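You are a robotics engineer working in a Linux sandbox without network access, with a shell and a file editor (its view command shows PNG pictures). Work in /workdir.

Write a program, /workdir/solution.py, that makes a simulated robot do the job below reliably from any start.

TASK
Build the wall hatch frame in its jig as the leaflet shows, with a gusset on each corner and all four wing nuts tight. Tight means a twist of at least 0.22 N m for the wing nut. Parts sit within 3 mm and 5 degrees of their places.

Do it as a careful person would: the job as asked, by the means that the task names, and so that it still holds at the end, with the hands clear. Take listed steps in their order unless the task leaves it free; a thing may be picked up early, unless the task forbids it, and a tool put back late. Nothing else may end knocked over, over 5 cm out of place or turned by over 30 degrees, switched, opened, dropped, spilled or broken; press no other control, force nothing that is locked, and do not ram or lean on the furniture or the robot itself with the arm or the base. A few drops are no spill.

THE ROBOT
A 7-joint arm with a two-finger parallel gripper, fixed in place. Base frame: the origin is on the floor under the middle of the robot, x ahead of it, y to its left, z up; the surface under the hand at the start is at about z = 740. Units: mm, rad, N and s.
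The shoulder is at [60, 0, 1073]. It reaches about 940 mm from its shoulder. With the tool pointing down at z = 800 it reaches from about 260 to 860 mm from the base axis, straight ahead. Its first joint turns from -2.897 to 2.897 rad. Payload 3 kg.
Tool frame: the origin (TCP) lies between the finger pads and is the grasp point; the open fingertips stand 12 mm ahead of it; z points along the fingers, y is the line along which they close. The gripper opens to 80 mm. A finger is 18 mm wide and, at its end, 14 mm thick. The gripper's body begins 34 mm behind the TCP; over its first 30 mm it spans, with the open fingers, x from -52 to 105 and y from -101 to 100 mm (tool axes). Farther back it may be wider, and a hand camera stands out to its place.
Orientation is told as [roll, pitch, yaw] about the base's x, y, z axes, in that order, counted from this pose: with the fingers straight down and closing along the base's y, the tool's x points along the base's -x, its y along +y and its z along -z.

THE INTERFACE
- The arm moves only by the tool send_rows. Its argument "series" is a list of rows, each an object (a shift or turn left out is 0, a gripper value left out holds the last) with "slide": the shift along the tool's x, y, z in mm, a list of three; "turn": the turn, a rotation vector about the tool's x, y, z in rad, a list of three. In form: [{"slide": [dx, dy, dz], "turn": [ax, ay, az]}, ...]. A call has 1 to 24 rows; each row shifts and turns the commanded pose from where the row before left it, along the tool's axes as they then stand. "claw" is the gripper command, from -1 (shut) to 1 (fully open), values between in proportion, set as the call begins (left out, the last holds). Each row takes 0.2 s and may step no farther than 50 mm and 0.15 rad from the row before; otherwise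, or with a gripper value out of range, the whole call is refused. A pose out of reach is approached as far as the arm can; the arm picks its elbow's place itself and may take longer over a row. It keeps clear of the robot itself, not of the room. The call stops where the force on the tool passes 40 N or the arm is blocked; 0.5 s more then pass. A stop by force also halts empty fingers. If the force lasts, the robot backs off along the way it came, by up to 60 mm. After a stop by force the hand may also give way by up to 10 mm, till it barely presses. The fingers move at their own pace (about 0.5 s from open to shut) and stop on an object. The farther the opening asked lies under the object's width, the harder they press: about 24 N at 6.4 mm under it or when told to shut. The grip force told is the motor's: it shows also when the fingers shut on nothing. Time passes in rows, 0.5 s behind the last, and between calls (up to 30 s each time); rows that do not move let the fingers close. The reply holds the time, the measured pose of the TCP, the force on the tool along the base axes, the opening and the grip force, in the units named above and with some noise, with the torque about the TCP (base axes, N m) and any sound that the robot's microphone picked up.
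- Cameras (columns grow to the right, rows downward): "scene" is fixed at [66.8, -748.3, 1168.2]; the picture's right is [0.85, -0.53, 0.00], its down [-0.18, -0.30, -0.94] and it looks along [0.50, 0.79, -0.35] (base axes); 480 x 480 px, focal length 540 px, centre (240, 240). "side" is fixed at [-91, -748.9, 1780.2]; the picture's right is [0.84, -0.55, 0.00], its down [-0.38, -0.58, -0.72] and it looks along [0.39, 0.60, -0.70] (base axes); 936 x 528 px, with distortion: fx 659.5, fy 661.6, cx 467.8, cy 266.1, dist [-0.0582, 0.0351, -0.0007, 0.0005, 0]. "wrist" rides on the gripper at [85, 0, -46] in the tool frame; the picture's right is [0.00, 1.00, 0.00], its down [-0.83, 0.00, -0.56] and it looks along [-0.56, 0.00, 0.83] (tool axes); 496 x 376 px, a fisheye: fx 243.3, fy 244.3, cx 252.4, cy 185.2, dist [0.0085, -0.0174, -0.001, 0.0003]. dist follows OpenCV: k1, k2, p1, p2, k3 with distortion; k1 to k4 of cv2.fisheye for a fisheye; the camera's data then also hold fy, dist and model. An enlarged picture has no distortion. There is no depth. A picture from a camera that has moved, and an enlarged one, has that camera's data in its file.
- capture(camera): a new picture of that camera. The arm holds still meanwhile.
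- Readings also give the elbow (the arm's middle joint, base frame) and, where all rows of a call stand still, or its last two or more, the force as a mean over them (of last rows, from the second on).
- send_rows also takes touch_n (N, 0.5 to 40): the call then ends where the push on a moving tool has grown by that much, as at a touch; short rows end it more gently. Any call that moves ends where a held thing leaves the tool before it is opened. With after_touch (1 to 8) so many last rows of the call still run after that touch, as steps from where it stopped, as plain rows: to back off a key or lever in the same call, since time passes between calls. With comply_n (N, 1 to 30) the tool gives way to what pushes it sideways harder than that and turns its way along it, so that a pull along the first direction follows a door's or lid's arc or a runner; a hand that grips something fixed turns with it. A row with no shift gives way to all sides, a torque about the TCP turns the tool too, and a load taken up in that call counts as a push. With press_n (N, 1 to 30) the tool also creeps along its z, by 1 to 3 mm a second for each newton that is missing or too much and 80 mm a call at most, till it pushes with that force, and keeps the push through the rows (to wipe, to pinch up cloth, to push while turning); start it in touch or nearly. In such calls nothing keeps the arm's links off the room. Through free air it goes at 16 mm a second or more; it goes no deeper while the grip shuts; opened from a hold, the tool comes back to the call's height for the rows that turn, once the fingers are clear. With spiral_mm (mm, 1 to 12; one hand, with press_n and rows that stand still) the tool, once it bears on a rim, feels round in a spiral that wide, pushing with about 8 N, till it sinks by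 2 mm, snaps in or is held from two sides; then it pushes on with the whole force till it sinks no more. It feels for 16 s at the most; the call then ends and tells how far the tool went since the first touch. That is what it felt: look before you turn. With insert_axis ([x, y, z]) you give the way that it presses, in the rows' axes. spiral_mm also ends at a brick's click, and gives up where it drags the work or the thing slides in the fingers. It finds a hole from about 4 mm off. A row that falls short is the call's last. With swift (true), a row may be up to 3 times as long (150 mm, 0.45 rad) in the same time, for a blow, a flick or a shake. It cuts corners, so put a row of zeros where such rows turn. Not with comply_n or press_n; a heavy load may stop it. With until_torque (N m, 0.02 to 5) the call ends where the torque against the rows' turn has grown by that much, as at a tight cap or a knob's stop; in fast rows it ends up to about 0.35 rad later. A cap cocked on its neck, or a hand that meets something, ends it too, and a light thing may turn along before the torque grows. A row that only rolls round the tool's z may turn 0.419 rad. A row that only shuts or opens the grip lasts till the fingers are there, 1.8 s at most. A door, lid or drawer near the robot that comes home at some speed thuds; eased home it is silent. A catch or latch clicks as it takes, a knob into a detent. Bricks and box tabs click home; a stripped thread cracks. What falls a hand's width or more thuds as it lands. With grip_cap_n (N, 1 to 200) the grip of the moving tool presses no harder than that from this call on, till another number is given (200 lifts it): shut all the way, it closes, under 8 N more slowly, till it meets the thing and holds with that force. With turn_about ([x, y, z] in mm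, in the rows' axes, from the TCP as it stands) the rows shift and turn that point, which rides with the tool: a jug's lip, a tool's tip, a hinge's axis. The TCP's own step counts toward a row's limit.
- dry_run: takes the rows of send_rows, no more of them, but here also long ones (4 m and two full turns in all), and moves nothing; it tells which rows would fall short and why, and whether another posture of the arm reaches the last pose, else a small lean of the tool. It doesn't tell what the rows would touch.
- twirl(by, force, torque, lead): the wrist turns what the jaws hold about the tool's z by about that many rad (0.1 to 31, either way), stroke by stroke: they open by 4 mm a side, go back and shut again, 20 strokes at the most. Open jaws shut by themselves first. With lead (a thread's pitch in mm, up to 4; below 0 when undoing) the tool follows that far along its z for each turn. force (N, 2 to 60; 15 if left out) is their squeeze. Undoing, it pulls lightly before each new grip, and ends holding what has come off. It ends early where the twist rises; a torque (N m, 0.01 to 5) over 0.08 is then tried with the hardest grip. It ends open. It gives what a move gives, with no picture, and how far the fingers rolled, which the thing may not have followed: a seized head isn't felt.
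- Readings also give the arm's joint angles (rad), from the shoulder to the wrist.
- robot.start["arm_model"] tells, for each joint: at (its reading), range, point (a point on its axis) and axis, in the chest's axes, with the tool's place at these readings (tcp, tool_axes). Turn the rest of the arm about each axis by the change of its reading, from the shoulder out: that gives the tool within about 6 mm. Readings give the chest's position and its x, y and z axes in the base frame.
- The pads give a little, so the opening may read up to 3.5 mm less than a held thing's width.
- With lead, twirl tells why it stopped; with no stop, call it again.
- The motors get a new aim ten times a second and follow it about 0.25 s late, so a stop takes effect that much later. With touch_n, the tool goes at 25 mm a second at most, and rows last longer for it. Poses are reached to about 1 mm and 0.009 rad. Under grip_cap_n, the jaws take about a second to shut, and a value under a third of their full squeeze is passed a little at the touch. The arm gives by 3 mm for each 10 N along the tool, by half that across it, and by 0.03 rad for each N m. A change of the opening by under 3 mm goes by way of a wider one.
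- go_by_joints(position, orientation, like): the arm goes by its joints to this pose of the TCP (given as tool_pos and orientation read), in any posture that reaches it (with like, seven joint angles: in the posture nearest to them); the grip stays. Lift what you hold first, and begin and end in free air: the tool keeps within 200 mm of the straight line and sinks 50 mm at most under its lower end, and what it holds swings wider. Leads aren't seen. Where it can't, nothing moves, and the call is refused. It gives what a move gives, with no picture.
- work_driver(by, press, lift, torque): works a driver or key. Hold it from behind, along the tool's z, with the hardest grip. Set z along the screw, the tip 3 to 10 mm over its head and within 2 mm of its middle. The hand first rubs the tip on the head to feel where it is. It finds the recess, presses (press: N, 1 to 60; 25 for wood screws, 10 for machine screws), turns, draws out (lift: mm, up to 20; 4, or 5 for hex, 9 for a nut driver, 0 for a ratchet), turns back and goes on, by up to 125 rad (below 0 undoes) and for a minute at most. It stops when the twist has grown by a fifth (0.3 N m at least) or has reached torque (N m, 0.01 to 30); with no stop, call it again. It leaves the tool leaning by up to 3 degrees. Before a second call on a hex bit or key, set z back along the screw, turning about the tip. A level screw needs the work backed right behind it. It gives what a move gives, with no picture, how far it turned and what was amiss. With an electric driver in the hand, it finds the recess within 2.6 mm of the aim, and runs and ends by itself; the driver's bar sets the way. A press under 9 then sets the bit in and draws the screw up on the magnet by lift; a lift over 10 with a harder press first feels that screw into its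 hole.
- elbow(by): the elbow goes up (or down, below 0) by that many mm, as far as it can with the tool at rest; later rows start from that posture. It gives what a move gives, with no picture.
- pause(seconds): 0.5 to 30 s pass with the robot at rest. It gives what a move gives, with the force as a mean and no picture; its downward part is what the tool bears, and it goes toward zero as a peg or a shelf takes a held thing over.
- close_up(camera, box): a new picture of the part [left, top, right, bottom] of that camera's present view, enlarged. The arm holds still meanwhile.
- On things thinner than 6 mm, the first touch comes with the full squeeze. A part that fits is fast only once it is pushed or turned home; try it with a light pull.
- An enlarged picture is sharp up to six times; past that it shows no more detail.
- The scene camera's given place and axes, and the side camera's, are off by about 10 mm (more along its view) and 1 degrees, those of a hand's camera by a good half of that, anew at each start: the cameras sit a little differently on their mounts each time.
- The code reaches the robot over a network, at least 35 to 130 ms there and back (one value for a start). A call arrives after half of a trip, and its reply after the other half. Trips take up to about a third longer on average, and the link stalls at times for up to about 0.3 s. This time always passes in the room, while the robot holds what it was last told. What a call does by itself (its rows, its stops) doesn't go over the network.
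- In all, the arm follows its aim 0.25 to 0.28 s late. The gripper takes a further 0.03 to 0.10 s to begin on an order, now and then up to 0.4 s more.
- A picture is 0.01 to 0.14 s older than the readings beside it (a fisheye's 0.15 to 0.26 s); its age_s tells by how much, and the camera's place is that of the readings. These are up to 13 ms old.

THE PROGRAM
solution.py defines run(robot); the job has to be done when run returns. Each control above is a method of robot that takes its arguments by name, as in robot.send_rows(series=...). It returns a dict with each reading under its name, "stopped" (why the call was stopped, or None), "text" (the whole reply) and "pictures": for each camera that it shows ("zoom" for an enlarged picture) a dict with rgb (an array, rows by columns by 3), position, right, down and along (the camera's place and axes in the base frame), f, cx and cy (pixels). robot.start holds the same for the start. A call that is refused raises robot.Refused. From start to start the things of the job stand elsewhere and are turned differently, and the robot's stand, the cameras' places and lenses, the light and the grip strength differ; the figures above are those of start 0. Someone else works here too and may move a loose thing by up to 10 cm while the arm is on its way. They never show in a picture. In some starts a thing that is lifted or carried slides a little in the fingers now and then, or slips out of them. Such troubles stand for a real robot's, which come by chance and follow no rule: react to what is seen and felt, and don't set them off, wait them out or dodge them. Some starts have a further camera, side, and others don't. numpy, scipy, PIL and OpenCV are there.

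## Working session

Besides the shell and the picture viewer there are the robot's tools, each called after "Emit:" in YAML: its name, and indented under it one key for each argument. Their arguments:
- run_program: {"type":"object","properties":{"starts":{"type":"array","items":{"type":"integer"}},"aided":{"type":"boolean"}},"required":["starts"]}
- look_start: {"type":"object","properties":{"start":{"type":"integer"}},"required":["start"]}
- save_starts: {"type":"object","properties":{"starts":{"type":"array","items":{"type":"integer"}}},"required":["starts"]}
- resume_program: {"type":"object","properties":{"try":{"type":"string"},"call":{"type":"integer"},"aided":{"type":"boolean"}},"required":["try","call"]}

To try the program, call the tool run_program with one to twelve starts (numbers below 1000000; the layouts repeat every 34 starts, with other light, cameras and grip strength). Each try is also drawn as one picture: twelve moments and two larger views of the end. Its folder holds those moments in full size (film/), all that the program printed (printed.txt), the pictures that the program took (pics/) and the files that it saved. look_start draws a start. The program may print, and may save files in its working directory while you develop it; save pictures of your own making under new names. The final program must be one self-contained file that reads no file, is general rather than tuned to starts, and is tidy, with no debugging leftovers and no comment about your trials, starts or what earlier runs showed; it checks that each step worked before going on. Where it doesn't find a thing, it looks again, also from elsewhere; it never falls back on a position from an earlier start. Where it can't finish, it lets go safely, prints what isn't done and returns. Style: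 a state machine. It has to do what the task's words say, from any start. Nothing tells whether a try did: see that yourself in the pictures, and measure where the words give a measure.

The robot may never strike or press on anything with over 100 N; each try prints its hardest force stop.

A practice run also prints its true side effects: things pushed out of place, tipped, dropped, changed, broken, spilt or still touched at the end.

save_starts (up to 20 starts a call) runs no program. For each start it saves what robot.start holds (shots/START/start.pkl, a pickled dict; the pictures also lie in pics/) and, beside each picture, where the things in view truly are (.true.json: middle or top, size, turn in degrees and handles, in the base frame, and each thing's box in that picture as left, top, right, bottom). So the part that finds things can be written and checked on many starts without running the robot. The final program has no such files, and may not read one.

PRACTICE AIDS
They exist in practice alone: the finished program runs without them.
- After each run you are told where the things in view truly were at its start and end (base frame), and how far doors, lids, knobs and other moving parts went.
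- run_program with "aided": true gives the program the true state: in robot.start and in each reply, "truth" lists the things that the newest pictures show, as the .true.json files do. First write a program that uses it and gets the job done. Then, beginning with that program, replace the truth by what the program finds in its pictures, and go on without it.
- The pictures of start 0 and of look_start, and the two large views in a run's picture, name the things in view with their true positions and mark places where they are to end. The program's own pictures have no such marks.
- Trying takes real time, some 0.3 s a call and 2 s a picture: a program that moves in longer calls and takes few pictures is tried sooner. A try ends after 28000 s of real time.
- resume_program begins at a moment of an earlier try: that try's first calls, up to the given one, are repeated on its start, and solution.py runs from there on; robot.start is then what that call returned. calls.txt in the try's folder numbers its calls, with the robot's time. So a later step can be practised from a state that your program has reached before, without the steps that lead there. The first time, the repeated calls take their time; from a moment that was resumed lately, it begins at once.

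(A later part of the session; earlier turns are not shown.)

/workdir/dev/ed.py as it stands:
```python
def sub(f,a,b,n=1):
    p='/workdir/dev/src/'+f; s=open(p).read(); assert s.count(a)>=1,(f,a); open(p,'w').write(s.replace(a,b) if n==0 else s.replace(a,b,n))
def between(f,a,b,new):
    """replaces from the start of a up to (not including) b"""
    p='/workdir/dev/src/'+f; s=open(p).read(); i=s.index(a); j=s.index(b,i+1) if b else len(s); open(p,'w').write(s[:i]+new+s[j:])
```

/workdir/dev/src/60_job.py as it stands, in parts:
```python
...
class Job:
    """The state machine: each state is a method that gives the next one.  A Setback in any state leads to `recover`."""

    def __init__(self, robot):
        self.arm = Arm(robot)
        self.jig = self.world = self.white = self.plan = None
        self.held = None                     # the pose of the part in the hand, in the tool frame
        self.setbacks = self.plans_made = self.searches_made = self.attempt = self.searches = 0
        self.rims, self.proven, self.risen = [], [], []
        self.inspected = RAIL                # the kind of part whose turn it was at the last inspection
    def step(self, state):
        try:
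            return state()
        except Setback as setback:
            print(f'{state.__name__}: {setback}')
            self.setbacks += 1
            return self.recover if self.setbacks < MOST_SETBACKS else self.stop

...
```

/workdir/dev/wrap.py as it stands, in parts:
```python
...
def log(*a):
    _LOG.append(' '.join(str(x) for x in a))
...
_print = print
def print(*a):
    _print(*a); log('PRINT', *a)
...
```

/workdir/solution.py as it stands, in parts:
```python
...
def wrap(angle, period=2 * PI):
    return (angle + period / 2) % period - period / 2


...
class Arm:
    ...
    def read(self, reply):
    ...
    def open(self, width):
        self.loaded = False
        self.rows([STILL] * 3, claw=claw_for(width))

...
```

```bash
cd /workdir/dev; cat src/50_plan.py
```

```text
# ---------------------------------------------------------------- planning: grips, places, and room for the hand

FRONT_EDGE = -244
BENCH_SPAN = (-425, 500, FRONT_EDGE, 370)          # where parts may lie, in the jig's axes
BENCH_LOOKS = (-90, -120), (-270, -120), (-270, 140), (-90, 140), (110, 140), (310, 140), (310, -120), (110, -120)
FURNITURE = boxes((-423, 900, FRONT_EDGE, 450, -60, -2), (-900, 900, 450, 500, 0, 800),              # bench, wall
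                  (-515, -455, -170, -80, -100, 800), (-900, -452, -170, 450, 330, 370))       # the rack beside it
CLUTTER = boxes((430, 551, 15, 126, 0, 74), (452, 528, -17, 100, 75, 76),                      # printer, its label
                (428, 472, -141, -69, 0, 30), (507, 554, -151, -69, 0, 32),                    # two cartons
                (545, 900, 190, 450, 0, 270))                                                  # the next job's leaflet
CARRY_HEIGHT = PLATE + BOLT_TOP + 9          # of a carried part's underside, over the bench


class Slot:
    """A part's place in the jig and the poses in which it fits."""

    def __init__(self, kind, at, yaws):
        self.kind, self.poses = kind, [flat(*at, yaw) for yaw in yaws]
        self.part = None


class Joint:
    """How a kind of part goes in: the parts that it joins, where it does, and at what heights over its place
    it has to pass an edge of theirs."""

    def __init__(self, mates, ends, rims, aside=0.):
        self.mates, self.ends, self.rims, self.aside = mates, np.array(ends, float), rims, aside
        self.lever = max(END_X - DOWEL_X, norm(self.ends[1] - self.ends[0]) / 2)


JOINTS = {RAIL: Joint((), [(-87, 0, 0), (87, 0, 0)], [10]),
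          END_STUD: Joint((RAIL,), [(-RAIL_Y, 0, 0), (RAIL_Y, 0, 0)], [TALL, 19], aside=-0.3),
          INNER_STUD: Joint((RAIL,), [(-RAIL_Y, 0, 0), (RAIL_Y, 0, 0)], [TALL, 19]),
          BLOCK: Joint((END_STUD, INNER_STUD), [(-38.5, 0, 0), (38.5, 0, 0)], [26]),
          GUSSET: Joint((RAIL,), [GUSSET_HOLE] * 2, [BOLT_TOP - TALL, 8]),
          NUT: Joint((RAIL,), [(0, 0, 0)] * 2, [BOLT_TOP - TALL - GUSSET_THICK])}


def frame_slots():
    ends = [(a, b) for b in (1, -1) for a in SIGNS]
    gussets = []
    for a, b in ends:
        yaw = np.arctan2(b, a) + 3 * PI / 4
        gussets.append(Slot(GUSSET, (a * END_X, b * RAIL_Y, TALL) - carry(flat(0, 0, 0, yaw), GUSSET_HOLE), [yaw]))
    return ([Slot(RAIL, (0, s * RAIL_Y, 0), (0, PI)) for s in (1, -1)]
            + [Slot(END_STUD, (s * END_X, 0, 0), [s * PI / 2]) for s in SIGNS]
            + [Slot(INNER_STUD, (s * INNER_X, 0, 0), [-s * PI / 2]) for s in SIGNS]
            + [Slot(BLOCK, (x, y, 12), (0, PI)) for x, y in [(0, 0)] + [(a * 87, b * GROOVE_Y) for a, b in ends]]
            + gussets
            + [Slot(NUT, (a * END_X, b * RAIL_Y, TALL + GUSSET_THICK), np.arange(8) * PI / 4) for a, b in ends])


class Spot:
    """Where the pads can meet a part at that rest: the place of their tips, their turn, the part's width there, how
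    poor a hold that is, the most that each figure of a Grip's manner may be, the most lean for fitting, and how
    far the part can stay skewed between the shut pads."""

    def __init__(self, at, yaw, width, cost, limits, fitting_lean=-1., play=0., rest=np.eye(4)):
        self.at, self.yaw, self.width, self.cost, self.limits = at, yaw, width, cost, np.array(limits)
        self.fitting_lean, self.play, self.rest = fitting_lean, play, rest


def bar_spots(offsets, tips, limits):
    return [Spot((x, 0, tips), 0, 19, abs(x) / 20, limits, 0.5 if abs(x) < 60 else -1)
            for x in {s * x for x in offsets for s in SIGNS}]


BAR_LIMITS, GUSSET_LIMITS = (4, 10, .85, .7, .35), (4, 3, .85, .35, .3)
SPOTS = {RAIL: bar_spots((0, 20, 70, 86), 18, BAR_LIMITS),
         END_STUD: bar_spots((0, 12, 56, 70), 18, BAR_LIMITS),
         INNER_STUD: bar_spots([17], 18, (1, 10, .85, .3, .35)) + bar_spots((56, 70), 18, BAR_LIMITS),
         BLOCK: bar_spots((0, 14, 27), 6, (6, 11, .85, .7, .5)) + [Spot((0, 0, 8), PI / 2, 77, 5, (3, 8, .85, 0, 0))],
         GUSSET: [Spot((-0.25, -12.5, 3), PI / 2, 49.5, 0, GUSSET_LIMITS, 0.5),
                  Spot((-12.5, -0.25, 3), 0, 49.5, 0, GUSSET_LIMITS, 0.5),
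                  Spot((-5.9, -5.9, 3), -PI / 4, 54, 1, GUSSET_LIMITS, 0.5)],
         NUT: [Spot((0, 0, 2.5), 0, 13.6, 0, (2.5, 0.5, .85, .8, .25), 0, 0.5), Spot((0, 0, 8), PI / 2, 33, 2, (5, 3, .85, .2, .2)),
               *[Spot((x, 0, 6), 0, 3, 6, (1, 2, .6, .4, .25)) for x in (-17.5, 17.5)]]}


class Part:
    def __init__(self, kind, T):
        self.kind, self.pose = kind, T
        self.slot = self.meant = None
        self.in_reach = False                # known to stay so as the frame grows

    def toppled(self):
        return bool(self.kind.falls) and abs(roll_of(self.pose)) > 0.3

    def rest(self):
        return self.kind.rest(roll_of(self.pose) * self.toppled())

    def spots(self):
        """A toppled part is taken from above across whatever it shows to the pads."""
        if not self.toppled():
            return SPOTS[self.kind]
        width, height = self.kind.section(self.rest())
        if self.kind is NUT:
            return [Spot((0, 7, 1.5), PI / 2, 33, 0, (3, 2, .5, .3, .3), rest=self.rest())]
        return [Spot((spot.at[0], 0, max(height / 2 - 9, 3)), 0, width, spot.cost, spot.limits * (1, .6, 1, .7, 1), rest=self.rest())
                for spot in SPOTS[self.kind] if spot.yaw == 0]


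class Grip:
    """A way to hold a part at a spot.  `hold` is the tool's pose in the part's frame.  The manner is how far the pads
    are moved along and up, and how far the hand leans, is skewed and is rolled.  A skewed or rolled hand comes
    at `tool`, round a greater span, and squares the part as it shuts."""

    def __init__(self, spot, flip, manner):
        self.spot, self.flip, self.manner, self.width = spot, flip, np.array(manner, float), spot.width
        along, up, lean, skew, roll = manner
        turned = tool_pose((0, 0, 0), spot.yaw + flip, lean)
        side = np.cross(turned[:3, 1], UP)
        lowest = turned[:3, :3] @ (9 * np.clip(-2 * lean, -1, 1), 0, 12)          # toward the pads' lowest corner
        at = spot.at + side * along + UP * (abs(up) + 12 * np.cos(lean) + 9 * abs(np.sin(lean))) - lowest * (1, 1, 0)
        self.hold = inv(spot.rest) @ pose(at, np.clip(skew, -spot.play, spot.play) * UP) @ turned
        self.tool = inv(spot.rest) @ pose(at, skew * UP) @ pose(turn=roll * side) @ turned
        self.span = spot.width / np.cos(skew) / np.cos(roll) + 22 * np.tan(abs(skew)) + 20 * np.tan(abs(roll))
        self.cost = spot.cost + abs(self.manner) @ (0.2, 0.25, 6, 5, 14)
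        self.for_fitting = abs(lean) <= spot.fitting_lean


def grips_at(spots):
    manners = [np.array([0, up, lean, skew, 0]) for up in (0, 6) for lean in (0, .25, -.25, .5, -.5, .75, -.75)
               for skew in (0, .3, -.3, .6, -.6)]
    return sorted((Grip(spot, flip, manner) for spot in spots for flip in (0, PI) for manner in manners
                   if (abs(manner) <= spot.limits).all()), key=lambda grip: grip.cost)


USUAL_GRIPS = {kind: grips_at(spots) for kind, spots in SPOTS.items()}


class Tipping:
    """A way to roll a lying part over onto its next side.  One fingertip presses on it just inside its upper edge
    and drags that along its arc, which lifts the far edge; the other finger then carries the far edge up and over.
    The tool's poses and the part's new pose are in the part's frame."""

    def __init__(self, kind, roll, x, flip):
        rest, side = kind.rest(roll), kind.rest(np.round(roll / (PI / 2)) * PI / 2)
        (width, height), past = kind.section(side), roll_of(rest @ inv(side))
        inside = min(5, width / 3)
        self.opening = np.hypot(width - inside, height) + 2
        lean = np.arcsin(min(15, height - 4) / (self.opening + 14))
        hand = pose(turn=(-lean, 0, 0)) @ tool_pose((x, self.opening / 2, 12), flip)

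        def rolled(angle):
            edge = pose((0, -np.copysign(width / 2, angle), 0))
            return edge @ pose(turn=(angle, 0, 0)) @ inv(edge)

        tips = [carry(rolled(angle), (0, inside - width / 2, height)) for angle in np.linspace(past, 0.65, 8)]
        tips += [tips[-1] + share * width * np.array([0, -0.95, 0.8]) for share in np.linspace(0.1, 1, 11)]
        to_part = inv(rolled(past) @ side)
        self.path = [to_part @ shifted(hand, tip) for tip in tips]
        self.tool, self.result = self.path[0], to_part @ shifted(rolled(PI / 2), (0, -width / 3, 0)) @ side


WIDEST, IMPOSSIBLE = 80.4, 100.


def pose_cost(tool, span, obstacles, margins=(8, 4), load=boxes()):
    """How awkward it is to bring the hand down to this pose round something so wide, and the opening to use.
    Over IMPOSSIBLE, the cost tells how much room or reach is lacking."""
    hard = max(strain(tool), strain(shifted(tool, 30 * UP)))
    body = min(gap(moved(shifted(tool, z * UP), HAND_BODY), obstacles, 10) for z in (0, 30, 60))
    body = min(body, gap(moved(tool, HAND_BODY), load, 10))
    wrist = min(gap(forearm_boxes(shifted(tool, z * UP)), obstacles) for z in (0, 75))
    options = []
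    for margin in margins:
        opening = min(span + 2 * margin, WIDEST)
        room = min(margin, gap(moved(tool, finger_boxes(opening)), obstacles, 10))
        lack = max(0, 23 * (hard - 1)) + max(0, 1.5 - body) + max(0, 2 - room) + max(0, 16 - wrist) / 2
        tight = max(0, 7 - body) / 2 + max(0, 6 - room) / 2 + max(0, 28 - wrist) / 2
        options.append((IMPOSSIBLE + lack if lack else 2 * hard + tight, opening))
    return min(options)


def leeway(T, load, obstacles):
    """Zero if the arm, the open hand and its load have room at this pose; else, below zero, how much is lacking."""
    hand = np.vstack([HAND_BODY, boxes((-10, 10, -62, 62, -34, 12)), load])
    return min(0, 8 * (1 - strain(T)), gap(moved(T, hand), obstacles, 10) - 4, (gap(forearm_boxes(T), obstacles) - 26) / 2)


class Plan:
    """How to take a part, and the pose to put it in: in a slot, or (with no slot) on the bench."""

    def __init__(self, part, grip, opening, goal, slot, cost):
        self.part, self.grip, self.opening, self.goal, self.slot, self.cost = part, grip, opening, goal, slot, cost
        self.origin = part.pose


class World:
    """What is known to be on the bench."""

    def __init__(self, jig, leaflet):
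        self.jig, self.bench = jig, jig @ flat(0, 0, -PLATE)
        self.clutter = np.vstack([moved(self.bench, CLUTTER), moved(leaflet, LEAFLET.bulk)])
        self.fixed = np.vstack([moved(self.bench, FURNITURE), moved(jig, JIG.solid), self.clutter])
        self.parts, self.slots = [], frame_slots()
        self.misses = []                     # tool poses at which a grasp has failed
        self.chance = np.random.default_rng(0)

    def obstacles(self, without=None):
        return np.vstack([self.fixed] + [moved(p.pose, p.kind.bulk) for p in self.parts if p is not without])

    def occluders(self, without=None):
        return np.vstack([moved(self.jig, JIG.solid)] + [moved(p.pose, p.kind.shape.solid) for p in self.parts if p is not without])

    def obstacles_later(self, part):
        """The obstacles as they will be when it is this part's turn."""
        rank = KINDS.index(part.kind)
        return np.vstack([self.fixed] + [moved(p.pose, p.kind.bulk) for p in self.loose() if KINDS.index(p.kind) > rank]
                         + [moved(self.jig @ s.poses[0], s.kind.bulk) for s in self.slots if KINDS.index(s.kind) <= rank])

    def loose(self, kind=None):
        return [p for p in self.parts if p.slot is None and kind in (None, p.kind)]

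    def free_slots(self, kind=None):
        return [slot for slot in self.slots if slot.part is None and kind in (None, slot.kind)]

    def missing(self, kind):
        return len(self.free_slots(kind)) - len(self.loose(kind))

    def room(self, kind, T):
        """How far a part at T is from the nearest thing; below zero it would be in it."""
        return gap(moved(T, kind.shape.solid), np.vstack([self.fixed[:1], self.occluders()]))

    def likeliest(self, kind, rest, views, white, height, most):
        poses = candidates(kind, rest, views, shifted(self.bench, height * UP), BENCH_SPAN, white)
        return list(islice((T for T in poses if self.room(kind, T) > -9), most))

    def take_stock(self, kind, views, white):
        """Adds the parts of the kind that stand upright on the bench."""
        found = [rate(kind, T, views, self.occluders(), white)
                 for T in self.likeliest(kind, np.eye(4), views, white, 0, kind.count + 5)]
        for T, merit in sorted(found, key=second, reverse=True):
            if merit > 0.3 and self.missing(kind) and self.room(kind, T) > -2.5:
                self.parts.append(Part(kind, T))

    def breed(self, kind, poses, views, white, rounds):
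        """Fits poses of a loose part to what is new in the views, and jolts the best of them, fewer each round."""
        others, middle = np.vstack([self.occluders(), self.clutter]), kind.inside.mean(0)
        views = [view.without([(JIG, self.jig)] + [(p.kind.shape, p.pose) for p in self.parts]) for view in views]

        def rated(T):
            T, merit = rate(kind, T, views, others, white, freedom=ANY_WAY, reaches=(6, 4, 2.5, 1.2), strict=True)
            on_clutter = hidden(self.clutter, carry(T, middle) - 999 * UP, carry(T, [middle]))[0]
            return T, merit / (1 + (self.room(kind, T) / 7) ** 4) * (not on_clutter)

        def jolted(T):
            turn = self.chance.normal(size=3) * (0.5, 6 / kind.radius, 3 / kind.radius)
            return T @ pose(middle + self.chance.normal(size=3) * (kind.radius / 12, 3, 3), turn) @ pose(-middle)

        found = list(map(rated, poses))
        for kept in rounds:
            found = [max([best] + [rated(jolted(best[0])) for _ in range(8)], key=second)
                     for best in sorted(found, key=second, reverse=True)[:kept]]
        return sorted(found, key=second, reverse=True)

    def guesses(self, kind, views, white):
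        """Where a missing part may be, lying in any way and on anything: up to three places."""
        poses = [T for roll in (0, *kind.falls) for height in (0, 12, 28, 50)
                 for T in self.likeliest(kind, kind.rest(roll), views, white, height, 3)]
        found, places = self.breed(kind, poses, views, white, (20, 14, 10, 8)), []
        for T, merit in found:
            if merit > 0.6 * found[0][1] > 0.1 and all(norm((T - U)[:3, 3]) > 60 for U in places):
                places.append(T)
        return places[:3]

    def confirm(self, kind, guess, views, white):
        """The pose and merit of a part near the guess in enlarged views; it may be turned any way round its middle."""
        middle = pose(kind.inside.mean(0))
        turns = [pose(turn=UP * yaw) @ pose(turn=(roll, 0, 0)) for roll in np.arange(4) * PI / 2
                 for yaw in np.arange(0, 2 * PI, PI if kind.radius > 35 else PI / 4)]
        return self.breed(kind, [guess @ middle @ turn @ inv(middle) for turn in turns], views, white, (6, 4, 3, 2, 2))[0]

    def add_stray(self, kind, T):
        if kind in TURNED_OVER and T[2, 2] < -0.7:
            T = T @ TURNED_OVER[kind]
        settled = self.settled(kind, T)
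        self.parts.append(Part(kind, T if settled is None else settled))

    def settled(self, kind, T):
        """The pose close to T at which the part lies flat on the bench or the plate, or None."""
        rest, body = kind.nearest_rest(T), carry(T, kind.body)
        for level in self.bench[2, 3], self.jig[2, 3]:
            U = flat(0, 0, level, yaw_of(T @ inv(rest))) @ rest
            U = shifted(U, (body - carry(U, kind.body)).mean(0) * (1, 1, 0))
            if abs(body - carry(U, kind.body)).max() < 5:
                return U

    def add_to_frame(self, plan):
        part = plan.part
        part.pose, part.meant, part.slot, plan.slot.part = plan.goal, plan.goal, plan.slot, part

    def strike_off(self, part):
        """Forgets a part that is not where it was thought to be."""
        self.parts.remove(part)
        if part.slot:
            part.slot.part = None

    def mate(self, kind, point):
        """The part of the frame that one of this kind joins at that point."""
        return min((p for p in self.parts if p.slot and p.kind in JOINTS[kind].mates), default=None,
                   key=lambda p: norm((abs(carry(inv(p.pose), point)[:2]) - (p.kind.radius, 0)).clip(0)))

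    def seat(self, kind, T):
        """The pose T in the frame, moved as far as the parts that it joins lie off their own places."""
        ends = carry(T, JOINTS[kind].ends)
        one, other = (carry(mate.pose @ inv(mate.meant), end) - end if mate else np.zeros(3)
                       for end, mate in ((end, self.mate(kind, end)) for end in ends))
        along, middle = ends[1] - ends[0], ends.mean(0)
        turn = np.cross(along, other - one)[2] / (along @ along + 1)
        return pose(middle + (one + other) / 2 * (1, 1, 0), turn * UP) @ shifted(T, -middle) @ flat(0, JOINTS[kind].aside, 0)

    def take_cost(self, kind, T, grip, obstacles):
        """Cost and opening of a grip on a part at T.  It costs more if it has failed, or if it swings the part into something."""
        tool = T @ grip.tool
        cost, opening = pose_cost(tool, grip.span, obstacles, load=moved(T, kind.bulk))
        misses = sum(norm((tool - miss)[:3, 3]) + 50 * norm(turn_of(inv(miss) @ tool)) < 20 for miss in self.misses)
        swung = gap(moved(shifted(tool @ inv(grip.hold), 5 * UP), kind.bulk), obstacles, 1) if grip.manner[3] else 1
        return cost + (grip.cost + 2 * misses + min(1 - swung, 12)) * (1 if cost < IMPOSSIBLE else 0.1), opening

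    def easy_to_take(self, kind, T, obstacles, most):
        grips = itertools.takewhile(lambda grip: grip.cost < most, USUAL_GRIPS[kind])
        return any(self.take_cost(kind, T, grip, obstacles)[0] < most for grip in grips)

    def takes(self, part):
        """Cost, opening and grip of the ways to take a part: usual ones and, if all are poor, ones bred from them."""
        obstacles, chance = self.obstacles(part), self.chance

        def rated(grip):
            return *self.take_cost(part.kind, part.pose, grip, obstacles), grip

        def bred(takes, size):
            for _ in range(30):
                grip, one, other = (takes[min(chance.geometric(share), len(takes)) - 1][2] for share in (0.4, 0.12, 0.12))
                limits = grip.spot.limits
                jolt = size * limits * chance.normal(size=5) * (chance.random(5) < 0.5)
                manner = grip.manner + (jolt if chance.random() < 0.4 else (one.manner - other.manner) * chance.uniform(0.4, 1.5))
                takes.append(rated(Grip(grip.spot, grip.flip, np.clip(manner, -limits, limits))))
                takes.sort(key=first)
            return takes

        spots = part.spots()
        takes = sorted(map(rated, grips_at(spots)), key=first)
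        if takes[0][0] > 7:
            lines = [[take for take in takes if (take[2].spot, take[2].flip) == (spot, flip)]
                     for spot in spots for flip in (0, PI)]
            for size, kept in zip(np.geomspace(0.8, 0.03, 20), np.geomspace(14, 2, 20)):
                lines = sorted((bred(line, size) for line in lines), key=lambda line: line[0][0])[:round(kept)]
            takes = [line[0] for line in lines]
        return takes

    def best_slot(self, kind, hold, width, obstacles):
        """Cost, pose and slot of the easiest place for a part that is held so."""
        return min(((pose_cost(self.jig @ T @ hold, width, obstacles, [4])[0] + 0.01 * i, self.jig @ T, slot)
                    for i, slot in enumerate(self.free_slots(kind)) for T in slot.poses), key=first)

    def plan_fitting(self, part, most=8.):
        """The best way straight into a slot, or None."""
        best, obstacles = None, self.obstacles(part)
        for grip in USUAL_GRIPS[part.kind]:
            if grip.for_fitting and grip.cost + 1 < most:
                cost, opening = self.take_cost(part.kind, part.pose, grip, obstacles)
                if cost + 1 < most:
                    more, goal, slot = self.best_slot(part.kind, grip.hold, grip.width, obstacles)
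                    if cost + more < most:
                        best, most = Plan(part, grip, opening, goal, slot, cost + more), cost + more
        return best

    def tipping(self, kind, T, obstacles):
        """Cost and way of the easiest tipping of a part that lies flat at T."""
        places = (-15, 15) if kind is INNER_STUD else [0]              # beside the middle groove
        ways = [Tipping(kind, roll_of(T), x, flip) for x in places for flip in (0, PI)]
        return min(((max(pose_cost(T @ tool, way.opening - 8, obstacles, [4])[0] for tool in way.path[::6])
                     + IMPOSSIBLE * (gap(moved(shifted(T @ way.result, 6 * UP), kind.bulk), obstacles) < 3), way)
                    for way in ways), key=first)

    def plan_tipping(self, part):
        T = self.settled(part.kind, part.pose)
        if T is not None:
            cost, way = self.tipping(part.kind, T, self.obstacles(part))
            if cost < IMPOSSIBLE:
                return Plan(part, way, way.opening, T @ way.result, None, cost)

    def parking(self, part, rest, hold, width):
        """A free place for a part that is held so, where it is easy to take or to tip up; or None."""
        kind, now, later = part.kind, self.obstacles(part), self.obstacles_later(part)
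        things = np.vstack([now, later])
        tops = corners(things)[:, 2].reshape(-1, 8).max(1) - self.bench[2, 3]
        lying = kind.rest(np.copysign(PI / 2, roll_of(rest))) if rest[2, 2] < 1 else None
        start = part.pose @ hold
        places = [*itertools.product(range(-330, 331, 30), range(-200, 131, 30), [0], np.arange(8) * PI / 4),
                  *itertools.product([0], (-20, 0, 20), [PLATE], (0, PI))]
        origin = inv(self.bench) @ part.pose @ inv(rest)
        places.sort(key=lambda place: norm(place[:2] - origin[:2, 3]) + 10 * abs(wrap(place[3] - yaw_of(origin))))
        for room, place in itertools.product((25, 10), places):
            frame = self.bench @ flat(*place)
            bulk = moved(frame @ rest, kind.bulk)
            if (gap(bulk, things[tops > place[2] + 1]) > room and carry(inv(self.bench), corners(bulk))[:, 1].min() > FRONT_EDGE + 25
                    and pose_cost(frame @ rest @ hold, width, now, [6])[0] < 3
                    and (self.easy_to_take(kind, frame, later, 1.2) if lying is None else
                         self.tipping(kind, frame @ lying, now)[0] < 3)
                    and self.route(start, frame @ rest @ hold, moved(inv(hold), kind.bulk), part)[1] > -2):
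                return frame @ rest

    def plan_parking(self, part, most):
        for cost, opening, grip in self.takes(part)[:3]:
            goal = self.parking(part, grip.spot.rest, grip.hold, grip.width) if cost < most else None
            if goal is not None:
                return Plan(part, grip, opening, goal, None, cost)

    def plans(self, most=IMPOSSIBLE):
        """What might be done next, the most pressing first: right what has toppled; fetch out what the growing
        frame would shut in; fit a part of the kind whose turn it is; move it, or a neighbour, to a better place."""
        kind = self.free_slots()[0].kind
        for part in filter(Part.toppled, self.loose()):
            yield self.plan_tipping(part) or self.plan_parking(part, most)
        upright = [part for part in self.loose() if not part.toppled()]
        for part in upright:
            part.in_reach = part.in_reach or self.easy_to_take(part.kind, part.pose, self.obstacles_later(part), 7)
            if not part.in_reach and gap(moved(part.pose, part.kind.bulk), moved(self.jig, JIG.solid), 100) < 100:
                yield self.plan_parking(part, most)
        yield min(filter(None, (self.plan_fitting(part) for part in upright if part.kind is kind)),
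                  key=lambda plan: plan.cost, default=None)
        near = [(min(gap(moved(p.pose, p.kind.bulk), moved(q.pose, q.kind.bulk), 60) for q in self.loose(kind)), p) for p in upright]
        yield from (self.plan_parking(part, most) for apart, part in sorted(near, key=first) if apart < 60)

    def hover(self, tool):
        """A pose over this one from which the camera sees what is to be gripped."""
        inward, obstacles = unit((self.jig[:3, 3] - tool[:3, 3]) * (1, 1, 0)), self.obstacles()
        return max((shifted(tool, UP * (self.bench[2, 3] + CARRY_HEIGHT + 22 + up - tool[2, 3]) + inward * back)
                    for back in (0, 20, 40, 70) for up in (0, 25)), key=lambda T: leeway(T, boxes(), obstacles))

    def route(self, start, goal, load, carried):
        """Poses that lead up from the start, across and down to the goal: the lowest and straightest that are clear.
        Also gives the leeway along them, less that at their ends."""
        obstacles, body = self.obstacles(carried), np.vstack([finger_boxes(0), load])

        def lifted(T, height, inward=(0, 0, 0)):
            lowest = corners(moved(T, body))[:, 2].min() - self.bench[2, 3]
            way = inward * unit((0, -60, 0) - carry(inv(self.bench), T[:3, 3]) * (1, 1, 0))
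            return shifted(T, UP * max(0, height - lowest) + self.bench[:3, :3] @ way)

        inwards = [np.array((x, y, 0)) for x, y in ((0, 0), (50, 50), (110, 110), (110, 0), (0, 130))]
        enough = min(leeway(lifted(T, 60), boxes(), obstacles) for T in (start, goal)) - 0.5
        best, most = None, -np.inf
        for more, near, far in sorted(itertools.product((0, 20, 60), inwards, inwards), key=lambda w: w[0] + norm(w[1]) + norm(w[2])):
            up, down = lifted(start, CARRY_HEIGHT + more, near), lifted(goal, CARRY_HEIGHT + more, far)
            path = [lifted(start, 60) if near.any() else up, up, down, lifted(goal, 60) if far.any() else down]
            least = 0
            for T in (T for a, b in zip(path, path[1:]) for T in between(a, b, 30)):
                least = min(least, leeway(T, load, obstacles))
                if least <= most:
                    break
            else:
                best, most = path + [goal], least
            if most > enough:
                break
        return [b for a, b in zip([start] + best, best) if not np.allclose(a, b, atol=0.01)] or [goal], most - enough

    def cramped(self, T):
        """Whether the forearm might meet something at this pose if the elbow has drifted."""
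        return gap(forearm_boxes(T), self.fixed, 70) < 70

    def legs(self, start, path):
        """The path, parted where it gets cramped."""
        for i, (a, b) in enumerate(zip([start] + path, path) if not self.cramped(start) else ()):
            for T in filter(self.cramped, between(a, b, 15)):
                return path[:i] + [T], path[i:]
        return [path]
```

```bash
cd /workdir/dev; cat wrap.py; cat build.py; cat src/40_arm.py; ./lg.sh 038_start21 | tail -20 | cut -c1-200
```

```text
# ======== development wrapper ========
import pickle, io, time, sys, base64, zlib, traceback
_T0 = time.time(); _LOG = []; _N = [0]; _CALLS = []; _K = {k.name: k for k in (*KINDS, LEAFLET)}; _PIC = [0]; _JOB = [None]
def log(*a):
    _LOG.append(' '.join(str(x) for x in a))
def _r(v, n=1):
    return '[' + ' '.join(f'{x:.{n}f}'.replace('0.', '.', int(abs(x) < .95)) for x in np.ravel(v)) + ']'
def _rel(T):
    j = _JOB[0]
    if j is None or j.jig is None: return _r(T[:3, 3])
    return _r((inv(j.jig) @ T)[:3, 3])
def _ang(T):
    j = _JOB[0]; a = tool_angles(T if j is None or j.jig is None else inv(j.jig) @ T)
    return _r(a[::-1], 3)
class _Proxy:
    def __init__(s, robot):
        s._r = robot; s.start = robot.start; s.Refused = robot.Refused
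    def __getattr__(s, name):
        def call(**kw):
            try:
                r = getattr(s._r, name)(**kw)
            except s.Refused as e:
                log('   REFUSED', name, e); raise
            _N[0] += 1
            k = {a: (round(b, 3) if isinstance(b, float) else b) for a, b in kw.items() if a not in ('series', 'camera', 'insert_axis')}
            if 'series' in kw: k['n'] = len(kw['series'])
            k = ' '.join(f'{a}={b}' for a, b in k.items())
            if 'tool_pos' in r:
                T = tool_pose(r['tool_pos'], *r['orientation'][::-1])
                extra = [l for l in r['text'].split('\n') if l.split(':')[0] not in r and l.strip() and l != r['stopped']]
                st = (r['stopped'] or '').replace('stopped in ', '').replace('the force on the tool changed by as much as was asked', 'TOUCH').split('; the commanded')[0]
                more = {a: b for a, b in r.items() if a not in ('stopped', 'text', 'time', 'tool_pos', 'orientation', 'contact_force', 'wrist_torque', 'width', 'finger_force', 'joint angles', 'elbow', 'chest position', 'chest axes', 'pictures', 'truth', 'mean force') and 'joints allow' not in a and 'stopped in' not in a}
                log(f"  {_N[0]} {name.replace('send_rows', '')} {k} t{r['time']:.0f} {_rel(T)} o{_ang(T)} F{_r(r.get('mean force', r['contact_force']))} M{_r(r['wrist_torque'],2)} w{r['width']} q3 {r['joint angles'][2]:.2f}", st, *extra, more or '')
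            elif name not in ('close_up',): log(f'  {_N[0]} {name} {k}', r['text'][:300])
            _CALLS.append((_N[0], name, kw, {a: b for a, b in r.items() if a != 'pictures'}))
            return r
        return call
class _P(pickle.Pickler):
    def persistent_id(s, o):
        if isinstance(o, Kind): return ('k', o.name)
        if isinstance(o, _Proxy): return ('r', 0)
        if isinstance(o, View): return ('n', 0)
        if isinstance(o, type) and globals().get(o.__name__) is o and o.__module__ == Job.__module__: return ('c', o.__name__)
def _dump(o):
    b = io.BytesIO(); _P(b).dump(o); return zlib.compress(b.getvalue())
def _load(b, robot):
    class U(pickle.Unpickler):
        def persistent_load(s, p):
            return {'k': lambda: _K[p[1]], 'r': lambda: robot, 'n': lambda: None, 'c': lambda: globals()[p[1]]}[p[0]]()
    return U(io.BytesIO(zlib.decompress(b))).load()
_LAST = [0]; _CK = []; _VIEWS = []; _FITS = []
_look = Arm.look
def _look2(s, *a, **k):
    v = _look(s, *a, **k); v.n = _N[0]
    _VIEWS.append(dict(n=v.n, tool=v.tool, width=v.width, mount=s.mount, f=v.focal, c=v.centre + .5)); return v
Arm.look = _look2
_fit = fit
def fit(shape, T, views, *a, **k):
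    U, share = _fit(shape, T, views, *a, **k)
    caller = sys._getframe(1).f_code.co_name
    if caller == 'rate': caller = sys._getframe(2).f_code.co_name
    _LAST[0] = share
    if caller not in ('candidates', '<lambda>', '<listcomp>', '<genexpr>', 'find_leaflet', 'survey', 'take_stock', 'look_in_hand', 'rated', 'search', 'breed') and views:
        d = inv(T) @ U; name = next((k.name for k in KINDS if k.shape is shape), 'other')
        j = _JOB[0].jig; l = inv(j) @ U
        log(f'   fit {name} view {views[-1].n} share {share:.2f} moved {_r(d[:3,3],2)} {_r(turn_of(d),3)} at {_r(l[:3,3],2)} {yaw_of(l):.3f}')
        _FITS.append((views[-1].n, name, U))
    return U, share
_lih = Job.look_in_hand
def _lih2(s):
    before = s.held; v, share = _lih(s); d = s.held @ inv(before); m = carry(s.held, s.plan.part.kind.inside.mean(0)) - carry(before, s.plan.part.kind.inside.mean(0))
    log(f'   hand {share:.2f} moved {_r(m,2)} {_r(turn_of(d),3)} view {v.n}'); _FITS.append((v.n, s.plan.part.kind.name, s.plan.part.pose)); return v, share
Job.look_in_hand = _lih2
_ts = World.take_stock
def _ts2(s, kind, *a, **k):
    n = len(s.parts); m = s.missing(kind); _ts(s, kind, *a, **k)
    if m: log(f'   stock {kind.name} missing {m}->{s.missing(kind)}', *[_rel(p.pose) + f'{yaw_of(inv(s.jig) @ p.pose):.2f}' for p in s.parts[n:]])
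World.take_stock = _ts2
_cf = World.confirm
def _cf2(s, kind, guess, views, white):
    T, m = _cf(s, kind, guess, views, white); L = inv(s.jig) @ T; _FITS.extend((v.n, kind.name, T) for v in views)
    log(f'   stray {kind.name} {_r(carry(L, kind.body.mean(0)),0)} y{yaw_of(L):.2f} p{-np.arcsin(L[2,0]):.2f} r{roll_of(L):.2f} m{m:.2f} {"flat" if s.settled(kind, T) is not None else "odd"} v{views[0].n if views else None}')
    return T, m
World.confirm = _cf2
DROP = None
_rows = Arm.rows
def _rows2(s, rows, **k):
    j = _JOB[0]
    if DROP and s.loaded and sys._getframe(3).f_code.co_name == 'bring':
        at = DROP(j)
        if at:
            at, tilt = at; at = max(1, min(at, len(rows) - 4)); w = s.width
            _rows(s, rows[:at], **k)
            if norm(tilt): _rows(s, [{'turn': [float(t) / 4 for t in tilt]}] * 4)
            log(f'   INJECTED {j.plan.part.kind.name} {_rel(s.pose)}'); s.loaded = False
            _rows(s, [STILL] * 3, claw=claw_for(w + 12)); s.loaded = True
            return _rows(s, [STILL] * 4, claw=-1)
    return _rows(s, rows, **k)
Arm.rows = _rows2
_print = print
def print(*a):
    _print(*a); log('PRINT', *a)
class _Stop(BaseException): pass
_step = Job.step
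def _step2(s, state):
    name = state.__name__; p = getattr(s, 'plan', None)
    log(f'{len(_CK)}: {name} @{_N[0]}', (f'{p.part.kind.name} {_rel(p.part.pose)} -> {_rel(p.goal)} {"fit" if p.slot else "TIP" if isinstance(p.grip, Tipping) else "PARK"} grip {_r(p.grip.tool[:3,3])} w{getattr(p.grip, "width", 0):.0f} {_r(getattr(p.grip, "manner", 0),2)} open {p.opening:.0f} cost {p.cost:.1f}' if name == 'approach' else ''))
    _CK.append((_N[0], name, _dump(s.__dict__)))
    s.__dict__.setdefault('searches_made', 0)
    if not hasattr(s.arm, 'joints'): s.arm.joints = [0] * 7
    if STOP(s, name) or time.time() - _T0 > 3600: log('STOPPED'); raise _Stop
    t = time.process_time(); r = _step(s, state); t = time.process_time() - t
    if t > 3: log(f'   cpu {t:.0f}')
    return r
Job.step = _step2
def run(robot):
    robot = _Proxy(robot); t0 = time.time()
    try:
        if RESUME:
            n, name, blob = RESUME; _N[0] = n
            job = Job.__new__(Job); job.__dict__.update(_load(base64.b64decode(blob), robot)); _JOB[0] = job
            robot.start = dict(robot.start); robot.start['pictures'] = {'wrist': dict(f=243.3, cx=252.4, cy=185.2, rgb=np.zeros((376, 496, 3)))}
            state = getattr(job, name)
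        else:
            job = _JOB[0] = Job(robot); state = job.find_jig
        if TEST: TEST(job)
        else: job.run(state)
    except _Stop: pass
    except Exception: print(traceback.format_exc()[-900:])
    finally:
        open('log.txt', 'w').write('\n'.join(_LOG) + '\n')
        pickle.dump(dict(ck=_CK, calls=_CALLS, views=_VIEWS, fits=_FITS, last=_dump(_JOB[0].__dict__)), open('dev.pkl', 'wb'))
        print('calls', _N[0], 'real', round(time.time() - t0))
RESUME = TEST = None
def STOP(job, name): return False
"""build.py [final] [-r RUN CK] [-x extra.py] [-s 'stop expression']"""
import sys,glob,pickle,base64
a=sys.argv[1:]
s=''.join(open(f).read() for f in sorted(glob.glob('/workdir/dev/src/*.py')))
if 'final' not in a:
    s+=open('/workdir/dev/wrap.py').read()
    if '-r' in a:
        i=a.index('-r'); d=pickle.load(open(f'/workdir/runs/{a[i+1]}/dev.pkl','rb'))
        n,name,blob=d['ck'][int(a[i+2])] if a[i+2].isdigit() else (d['calls'][-1][0],a[i+2],d['last'])
        s+=f'RESUME = ({n}, {name!r}, {base64.b64encode(blob)!r})\n'; print('resume',a[i+1],'call',n,name)
    if '-s' in a: s+=f"def STOP(job, name): return {a[a.index('-s')+1]}\n"
    if '-x' in a: s+=open(a[a.index('-x')+1]).read()
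compile(s,'solution.py','exec'); open('/workdir/solution.py','w').write(s)


# ---------------------------------------------------------------- the arm

SHOULDER = np.array([60., 0., 1073.])
UPPER_ARM, FOREARM, FOREARM_BEND, WRIST_OFFSET, WRIST_TO_TCP = 326.6, 392.8, 0.2116, 88., 207.
FOREARM_BODY = boxes((-45, 45, -55, 105, -230, 45), (-22, 22, 105, 126, -40, 22))        # it bulges to the left
ROLL_MIDDLE, ROLL_HALF_RANGE = 0.785, 2.86             # of the tool's yaw, counted from the way the arm points


def bearing(point):
    return np.arctan2(point[1] - SHOULDER[1], point[0] - SHOULDER[0])


def wrist_yaw(T):
    """The tool's yaw, unwound so that the last joint stays within its range."""
    middle = bearing(T[:3, 3]) + ROLL_MIDDLE
    return middle + wrap(tool_angles(T)[0] - middle)


def posture(T):
    """The wrist's place, the forearm's direction and the way from the wrist to the last joint, with the elbow up."""
    hub, z = T[:3, 3] - WRIST_TO_TCP * T[:3, 2] - SHOULDER, T[:3, 2]
    out = unit(hub * (1, 1, 0))
    offset = unit(out - z * (out @ z))
    for _ in range(4):
        wrist = hub - WRIST_OFFSET * offset
        stretch, ahead = norm(wrist), unit(wrist * (1, 1, 0))
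        cosine = (FOREARM ** 2 + stretch ** 2 - UPPER_ARM ** 2) / (2 * FOREARM * stretch)
        slope = np.arcsin(wrist[2] / stretch) - np.arccos(min(cosine, 1)) - FOREARM_BEND
        forearm = ahead * np.cos(slope) + UP * np.sin(slope)
        offset = unit(forearm - z * (forearm @ z))
    return SHOULDER + wrist, forearm, offset


def strain(T):
    """How hard the tool pose is to reach: 0 if easy, 1 or more if not at all."""
    wrist, forearm, offset = posture(T)
    stretch, out = norm(wrist - SHOULDER), unit((wrist + WRIST_OFFSET * offset - SHOULDER) * (1, 1, 0))
    bend = np.arccos(forearm @ T[:3, 2]) * np.sign(offset @ out - 0.3)
    roll = abs(wrap(np.arctan2(-offset @ T[:3, 1], -offset @ T[:3, 0]) - ROLL_MIDDLE))
    return max(0, (stretch - 690) / 24, (250 - stretch) / 35, (0.2 - bend) / 0.15, (roll - ROLL_HALF_RANGE + 0.5) / 0.3)


def forearm_boxes(T):
    """The forearm at this tool pose, with the elbow up."""
    wrist, forearm, offset = posture(T)
    left, link = np.cross(offset, T[:3, 2]), pose(wrist)
    link[:3, :3] = np.c_[np.cross(left, forearm), left, forearm]
    return moved(link, FOREARM_BODY)


class Setback(Exception):
    """A step has not worked."""


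STILL = {'slide': [0, 0, 0], 'turn': [0, 0, 0]}


class Arm:
    def __init__(self, robot):
        self.robot = robot
        self.loaded = False                  # whether the fingers should have something between them
        self.read(robot.start)
        self.mount = told_mount(robot.start['pictures']['wrist'], self.pose)

    def read(self, reply):
        self.pose = tool_pose(reply['tool_pos'], *reply['orientation'][::-1])
        self.force, self.torque = np.array(reply.get('mean force', reply['contact_force'])), np.array(reply['wrist_torque'])
        self.width, self.joints = reply['width'], reply['joint angles']
        if self.loaded and self.width < 1:
            self.loaded = False
            raise Setback('the part has slipped out of the fingers')
        return reply['stopped']

    def rows(self, rows, **options):
        """Sends the rows; gives why they were stopped, or None."""
        for i in range(0, len(rows), 24):
            try:
                stopped = self.read(self.robot.send_rows(series=rows[i:i + 24], **options))
            except self.robot.Refused as refusal:
                raise Setback(f'a move was refused: {refusal}') from None
            if stopped:
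                return stopped

    def follow(self, path, **options):
        """Makes the steps of that path from where the tool is told to be."""
        return self.rows([row(inv(a) @ b) for a, b in zip(path, path[1:])] + [STILL] * 2, **options)

    def move(self, *goals, step=45., **options):
        """Straight from goal to goal, easing in and out of each."""
        path = [self.pose]
        for goal in goals:
            path += between(path[-1], goal, step)
        return self.follow(path, **options)

    def settle(self, goal, within, lever=30., tries=9):
        """Moves toward the goal till a point `lever` from the TCP is that near on the level."""
        for attempt in range(tries):
            miss, turn = (goal - self.pose)[:3, 3], turn_of(goal @ inv(self.pose))
            if norm(miss[:2]) + lever * abs(turn[2]) < within * (1 + attempt / tries) and abs(miss[2]) < 1 and norm(turn) < 0.015:
                break
            share = 0.7 if attempt else 1
            self.move(pose(self.pose[:3, 3] + share * miss, share * turn) @ shifted(self.pose, -self.pose[:3, 3]), step=20)

    def lower(self, z, **options):
        """Straight down or up to that height."""
        return self.move(shifted(self.pose, UP * (z - self.pose[2, 3])), **options)

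    def rise(self, by):
        """Comes to rest and goes straight up."""
        self.rows([STILL] * 2)
        self.lower(self.pose[2, 3] + by, step=20)

    def raise_elbow(self):
        """The elbow drifts sideways as the arm moves; this brings it back over the line from shoulder to wrist."""
        (_, lift, swivel, bend, _, nod, _), heading = self.joints, bearing(posture(self.pose)[0])
        if abs(swivel) > 0.15:
            with contextlib.suppress(self.robot.Refused):
                self.read(self.robot.go_by_joints(position=self.pose[:3, 3].tolist(), orientation=tool_angles(self.pose)[::-1].tolist(),
                                                  like=[heading, lift, 0, bend, 0, nod, heading - wrist_yaw(self.pose)]))

    def wiggle(self, over, middle, radius, yaw, push):
        """Presses down over that pose while the point `middle` goes twice round a circle and swings by the yaw."""
        level = shifted(over, UP * (self.pose - over)[2, 3])
        goals = [pose(middle + radius * np.array([np.cos(t), np.sin(t), 0]), UP * yaw * np.sin(t / 2)) @ shifted(level, -middle)
                 for t in np.arange(12) * PI / 3]
        self.move(*goals, level, press_n=float(push), insert_axis=(-UP @ self.pose[:3, :3]).tolist())

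    def roll(self, by, step=0.4, **options):
        """Turns about the tool's z, once the fingers have done what they are told."""
        return self.rows([STILL] * 2 * ('claw' in options) + roll_rows(by, step) + [STILL] * 3, **options)

    def shut(self):
        self.rows([STILL] * 3, claw=-1)

    def open(self, width):
        self.loaded = False
        self.rows([STILL] * 3, claw=claw_for(width))

    def look(self, half=135, at=None):
        """An enlarged picture of the hand camera, round its middle or round a point."""
        picture = self.robot.start['pictures']['wrist']
        middle = np.array([picture['cx'], picture['cy']])
        if at is not None:
            way = unit(carry(inv(self.pose @ self.mount), at))
            middle += picture['f'] * np.arccos(way[2]) * unit(way[:2])
        middle = np.clip(middle, half, np.array(picture['rgb'].shape[1::-1]) - half - (0, max(0, min(20, 376 - 2 * half))))
        box = [int(round(v)) for v in (*(middle - half), *(middle + half))]
        return View(self.robot.close_up(camera='wrist', box=box)['pictures']['zoom'], self.pose, self.width, self.mount)


def claw_for(width):
    return float(np.clip(width / 40 - 1, -1, 1))


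def row(T):
    return {'slide': T[:3, 3].tolist(), 'turn': turn_of(T).tolist()}


def roll_rows(by, step):
    n = int(abs(by) / step) + 1
    return [{'turn': [0, 0, float(by / n)]}] * n


def between(A, B, step):
    """Tool poses that lead from A to B, with half steps at both ends."""
    a, b = (np.r_[T[:3, 3], wrist_yaw(T), tool_angles(T)[1:]] for T in (A, B))
    n = int(max(norm(b[:3] - a[:3]) / step, (abs(b[3] - a[3]) + norm(b[4:] - a[4:])) / 0.14)) + 1
    shares = np.r_[np.arange(0.5, n), n] / n if n > 1 else [1]
    return [tool_pose(v[:3], *v[3:]) for v in (a + (b - a) * share for share in shares)]


def looking_at(point, distance, yaw, tilt, mount):
    """The tool pose whose camera looks at the point, tilted from straight down toward the yaw."""
    T = tool_pose((0, 0, 0), yaw, np.arccos(mount[2, 2]) - tilt)
    camera = T @ mount
    return shifted(T, point - distance * camera[:3, 2] - camera[:3, 3])
 543 claw=1 [250.7 -19.1 252.4] o[.003 -.093 1.210] F[.3 -.3 -.1] M[-.01 -.01 -.03] w80.1 {'stops so far': 2}
 545 claw=1 [280.8 -171.5 294.3] o[-.000 .283 1.039] F[-.3 -.1 .3] M[.02 .01 .00] w80.1 {'stops so far': 2}
 547 claw=1 [107.4 -142.6 300.0] o[.002 .403 1.422] F[-.2 .2 .2] M[.01 .00 .02] w80.1 {'stops so far': 2}
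 549 [280.2 -170.9 293.9] o[-.002 .282 1.038] F[.2 -.6 -.0] M[.00 -.02 .01] w80.1 {'stops so far': 2}
 551 [106.7 -144.1 300.5] o[-.001 .405 1.416] F[-.4 -.2 -.3] M[-.02 .00 -.04] w80.1 {'stops so far': 2}
 stray block [276 -171 0] y1.57 p-0.00 r3.13 m0.69 odd v550
 cpu 18
73: choose @552 
 cpu 7
74: approach @552 end stud [-.5 -19.4 9.5] -> [-.7 -41.6 .0] TIP grip [-.0 15.5 27.6] w0 [.00] open 40 cost 1.1
 553 claw=0.002 [-.7 9.3 87.5] o[.283 .000 3.132] F[-.1 .3 -.1] M[-.01 -.02 .01] w39.9 {'stops so far': 2}
 fit end stud view 554 0.81 moved [-.46 .00 .56] [.000 .003 .000] at [.00 -18.88 9.50] 3.135
75: tip_up @554 
 555 touch_n=4 [.3 8.4 33.0] o[.283 .000 3.139] F[-.0 -.0 -.3] M[-.02 .01 -.02] w39.9 {'stops so far': 2}
 556 touch_n=2.5 [.3 8.4 25.1] o[.283 .000 3.139] F[-.4 -.8 .7] M[-.02 .00 -.02] w39.9 row 7: TOUCH {'stops so far': 2}
 557 [.3 8.5 24.8] o[.284 .000 3.139] F[-.5 -.4 4.5] M[-.09 .09 .00] w40.3 {'stops so far': 2}
 558 [.9 -40.3 52.0] o[.281 .000 3.139] F[.1 .3 -.2] M[.02 .02 .07] w40.1 {'stops so far': 2}
 559 [.9 -40.3 51.9] o[.283 .000 3.139] F[.1 .1 -.0] M[-.01 -.02 .00] w40.1 {'stops so far': 2}
 560 [.0 -41.3 101.6] o[.283 .000 3.139] F[.0 -.1 .5] M[.00 .00 .02] w40.1 {'stops so far': 2}
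76: search @560 
```

```bash
cd /workdir/dev; export OMP_NUM_THREADS=1 OPENBLAS_NUM_THREADS=1; cat > e1.py <<'E'
from ed import *
sub('60_job.py', '''        except Setback as setback:
            print(f'{state.__name__}: {setback}')
''', '''        except Exception as setback:
            print(f'{state.__name__}: {setback}')
''')
sub('60_job.py', "A Setback in any state leads to `recover`.", "A setback in any state leads to `recover`.")
E
python3 e1.py
python3 - <<'E'
s=open('/workdir/dev/wrap.py').read()
s=s.replace("""    _print(*a); log('PRINT', *a)
""","""    _print(*a); log('PRINT', *a)
    e = sys.exc_info()[1]
    if e is not None and not isinstance(e, Setback): _print('UNEXPECTED', traceback.format_exc()[-900:]); log('UNEXPECTED', traceback.format_exc()[-900:])
""")
open('/workdir/dev/wrap.py','w').write(s)
E
python3 build.py; cat chk.py; python3 chk.py; wc -l ../solution.py; tail -3 ../solution.py; cp -r src src_v5
```

```text
"""undefined globals in solution.py"""
import ast,builtins,sys
t=ast.parse(open('/workdir/solution.py').read()); st=set(dir(builtins))
for n in ast.walk(t):
    if isinstance(n,ast.Name) and isinstance(n.ctx,ast.Store): st.add(n.id)
    elif isinstance(n,(ast.FunctionDef,ast.ClassDef)): st.add(n.name)
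    elif isinstance(n,ast.arg): st.add(n.arg)
    elif isinstance(n,ast.alias): st.add((n.asname or n.name).split('.')[0])
    elif isinstance(n,ast.ExceptHandler) and n.name: st.add(n.name)
print('undefined',{n.id for n in ast.walk(t) if isinstance(n,ast.Name) and n.id not in st})
at={n.attr for n in ast.walk(t) if isinstance(n,ast.Attribute) and isinstance(n.ctx,ast.Store)}|st
print('attrs',{n.attr for n in ast.walk(t) if isinstance(n,ast.Attribute) and n.attr not in at and ast.unparse(n.value).split('.')[-1] in('self','arm','world','plan','part','grip','nut','joint','slot')})
used={n.id for n in ast.walk(t) if isinstance(n,ast.Name) and isinstance(n.ctx,ast.Load)}|{n.attr for n in ast.walk(t) if isinstance(n,ast.Attribute) and isinstance(n.ctx,ast.Load)}
print('unused',{n.name for n in ast.walk(t) if isinstance(n,(ast.FunctionDef,ast.ClassDef)) and n.name not in used and n.name[0]!='_'}|{x.id for n in t.body if isinstance(n,ast.Assign) for x in ast.walk(n) if isinstance(x,ast.Name) and x.id not in used})
undefined set()
attrs set()
unused {'persistent_id', '_PIC', 'persistent_load'}
1878 ../solution.py
        print('calls', _N[0], 'real', round(time.time() - t0))
RESUME = TEST = None
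def STOP(job, name): return False
```

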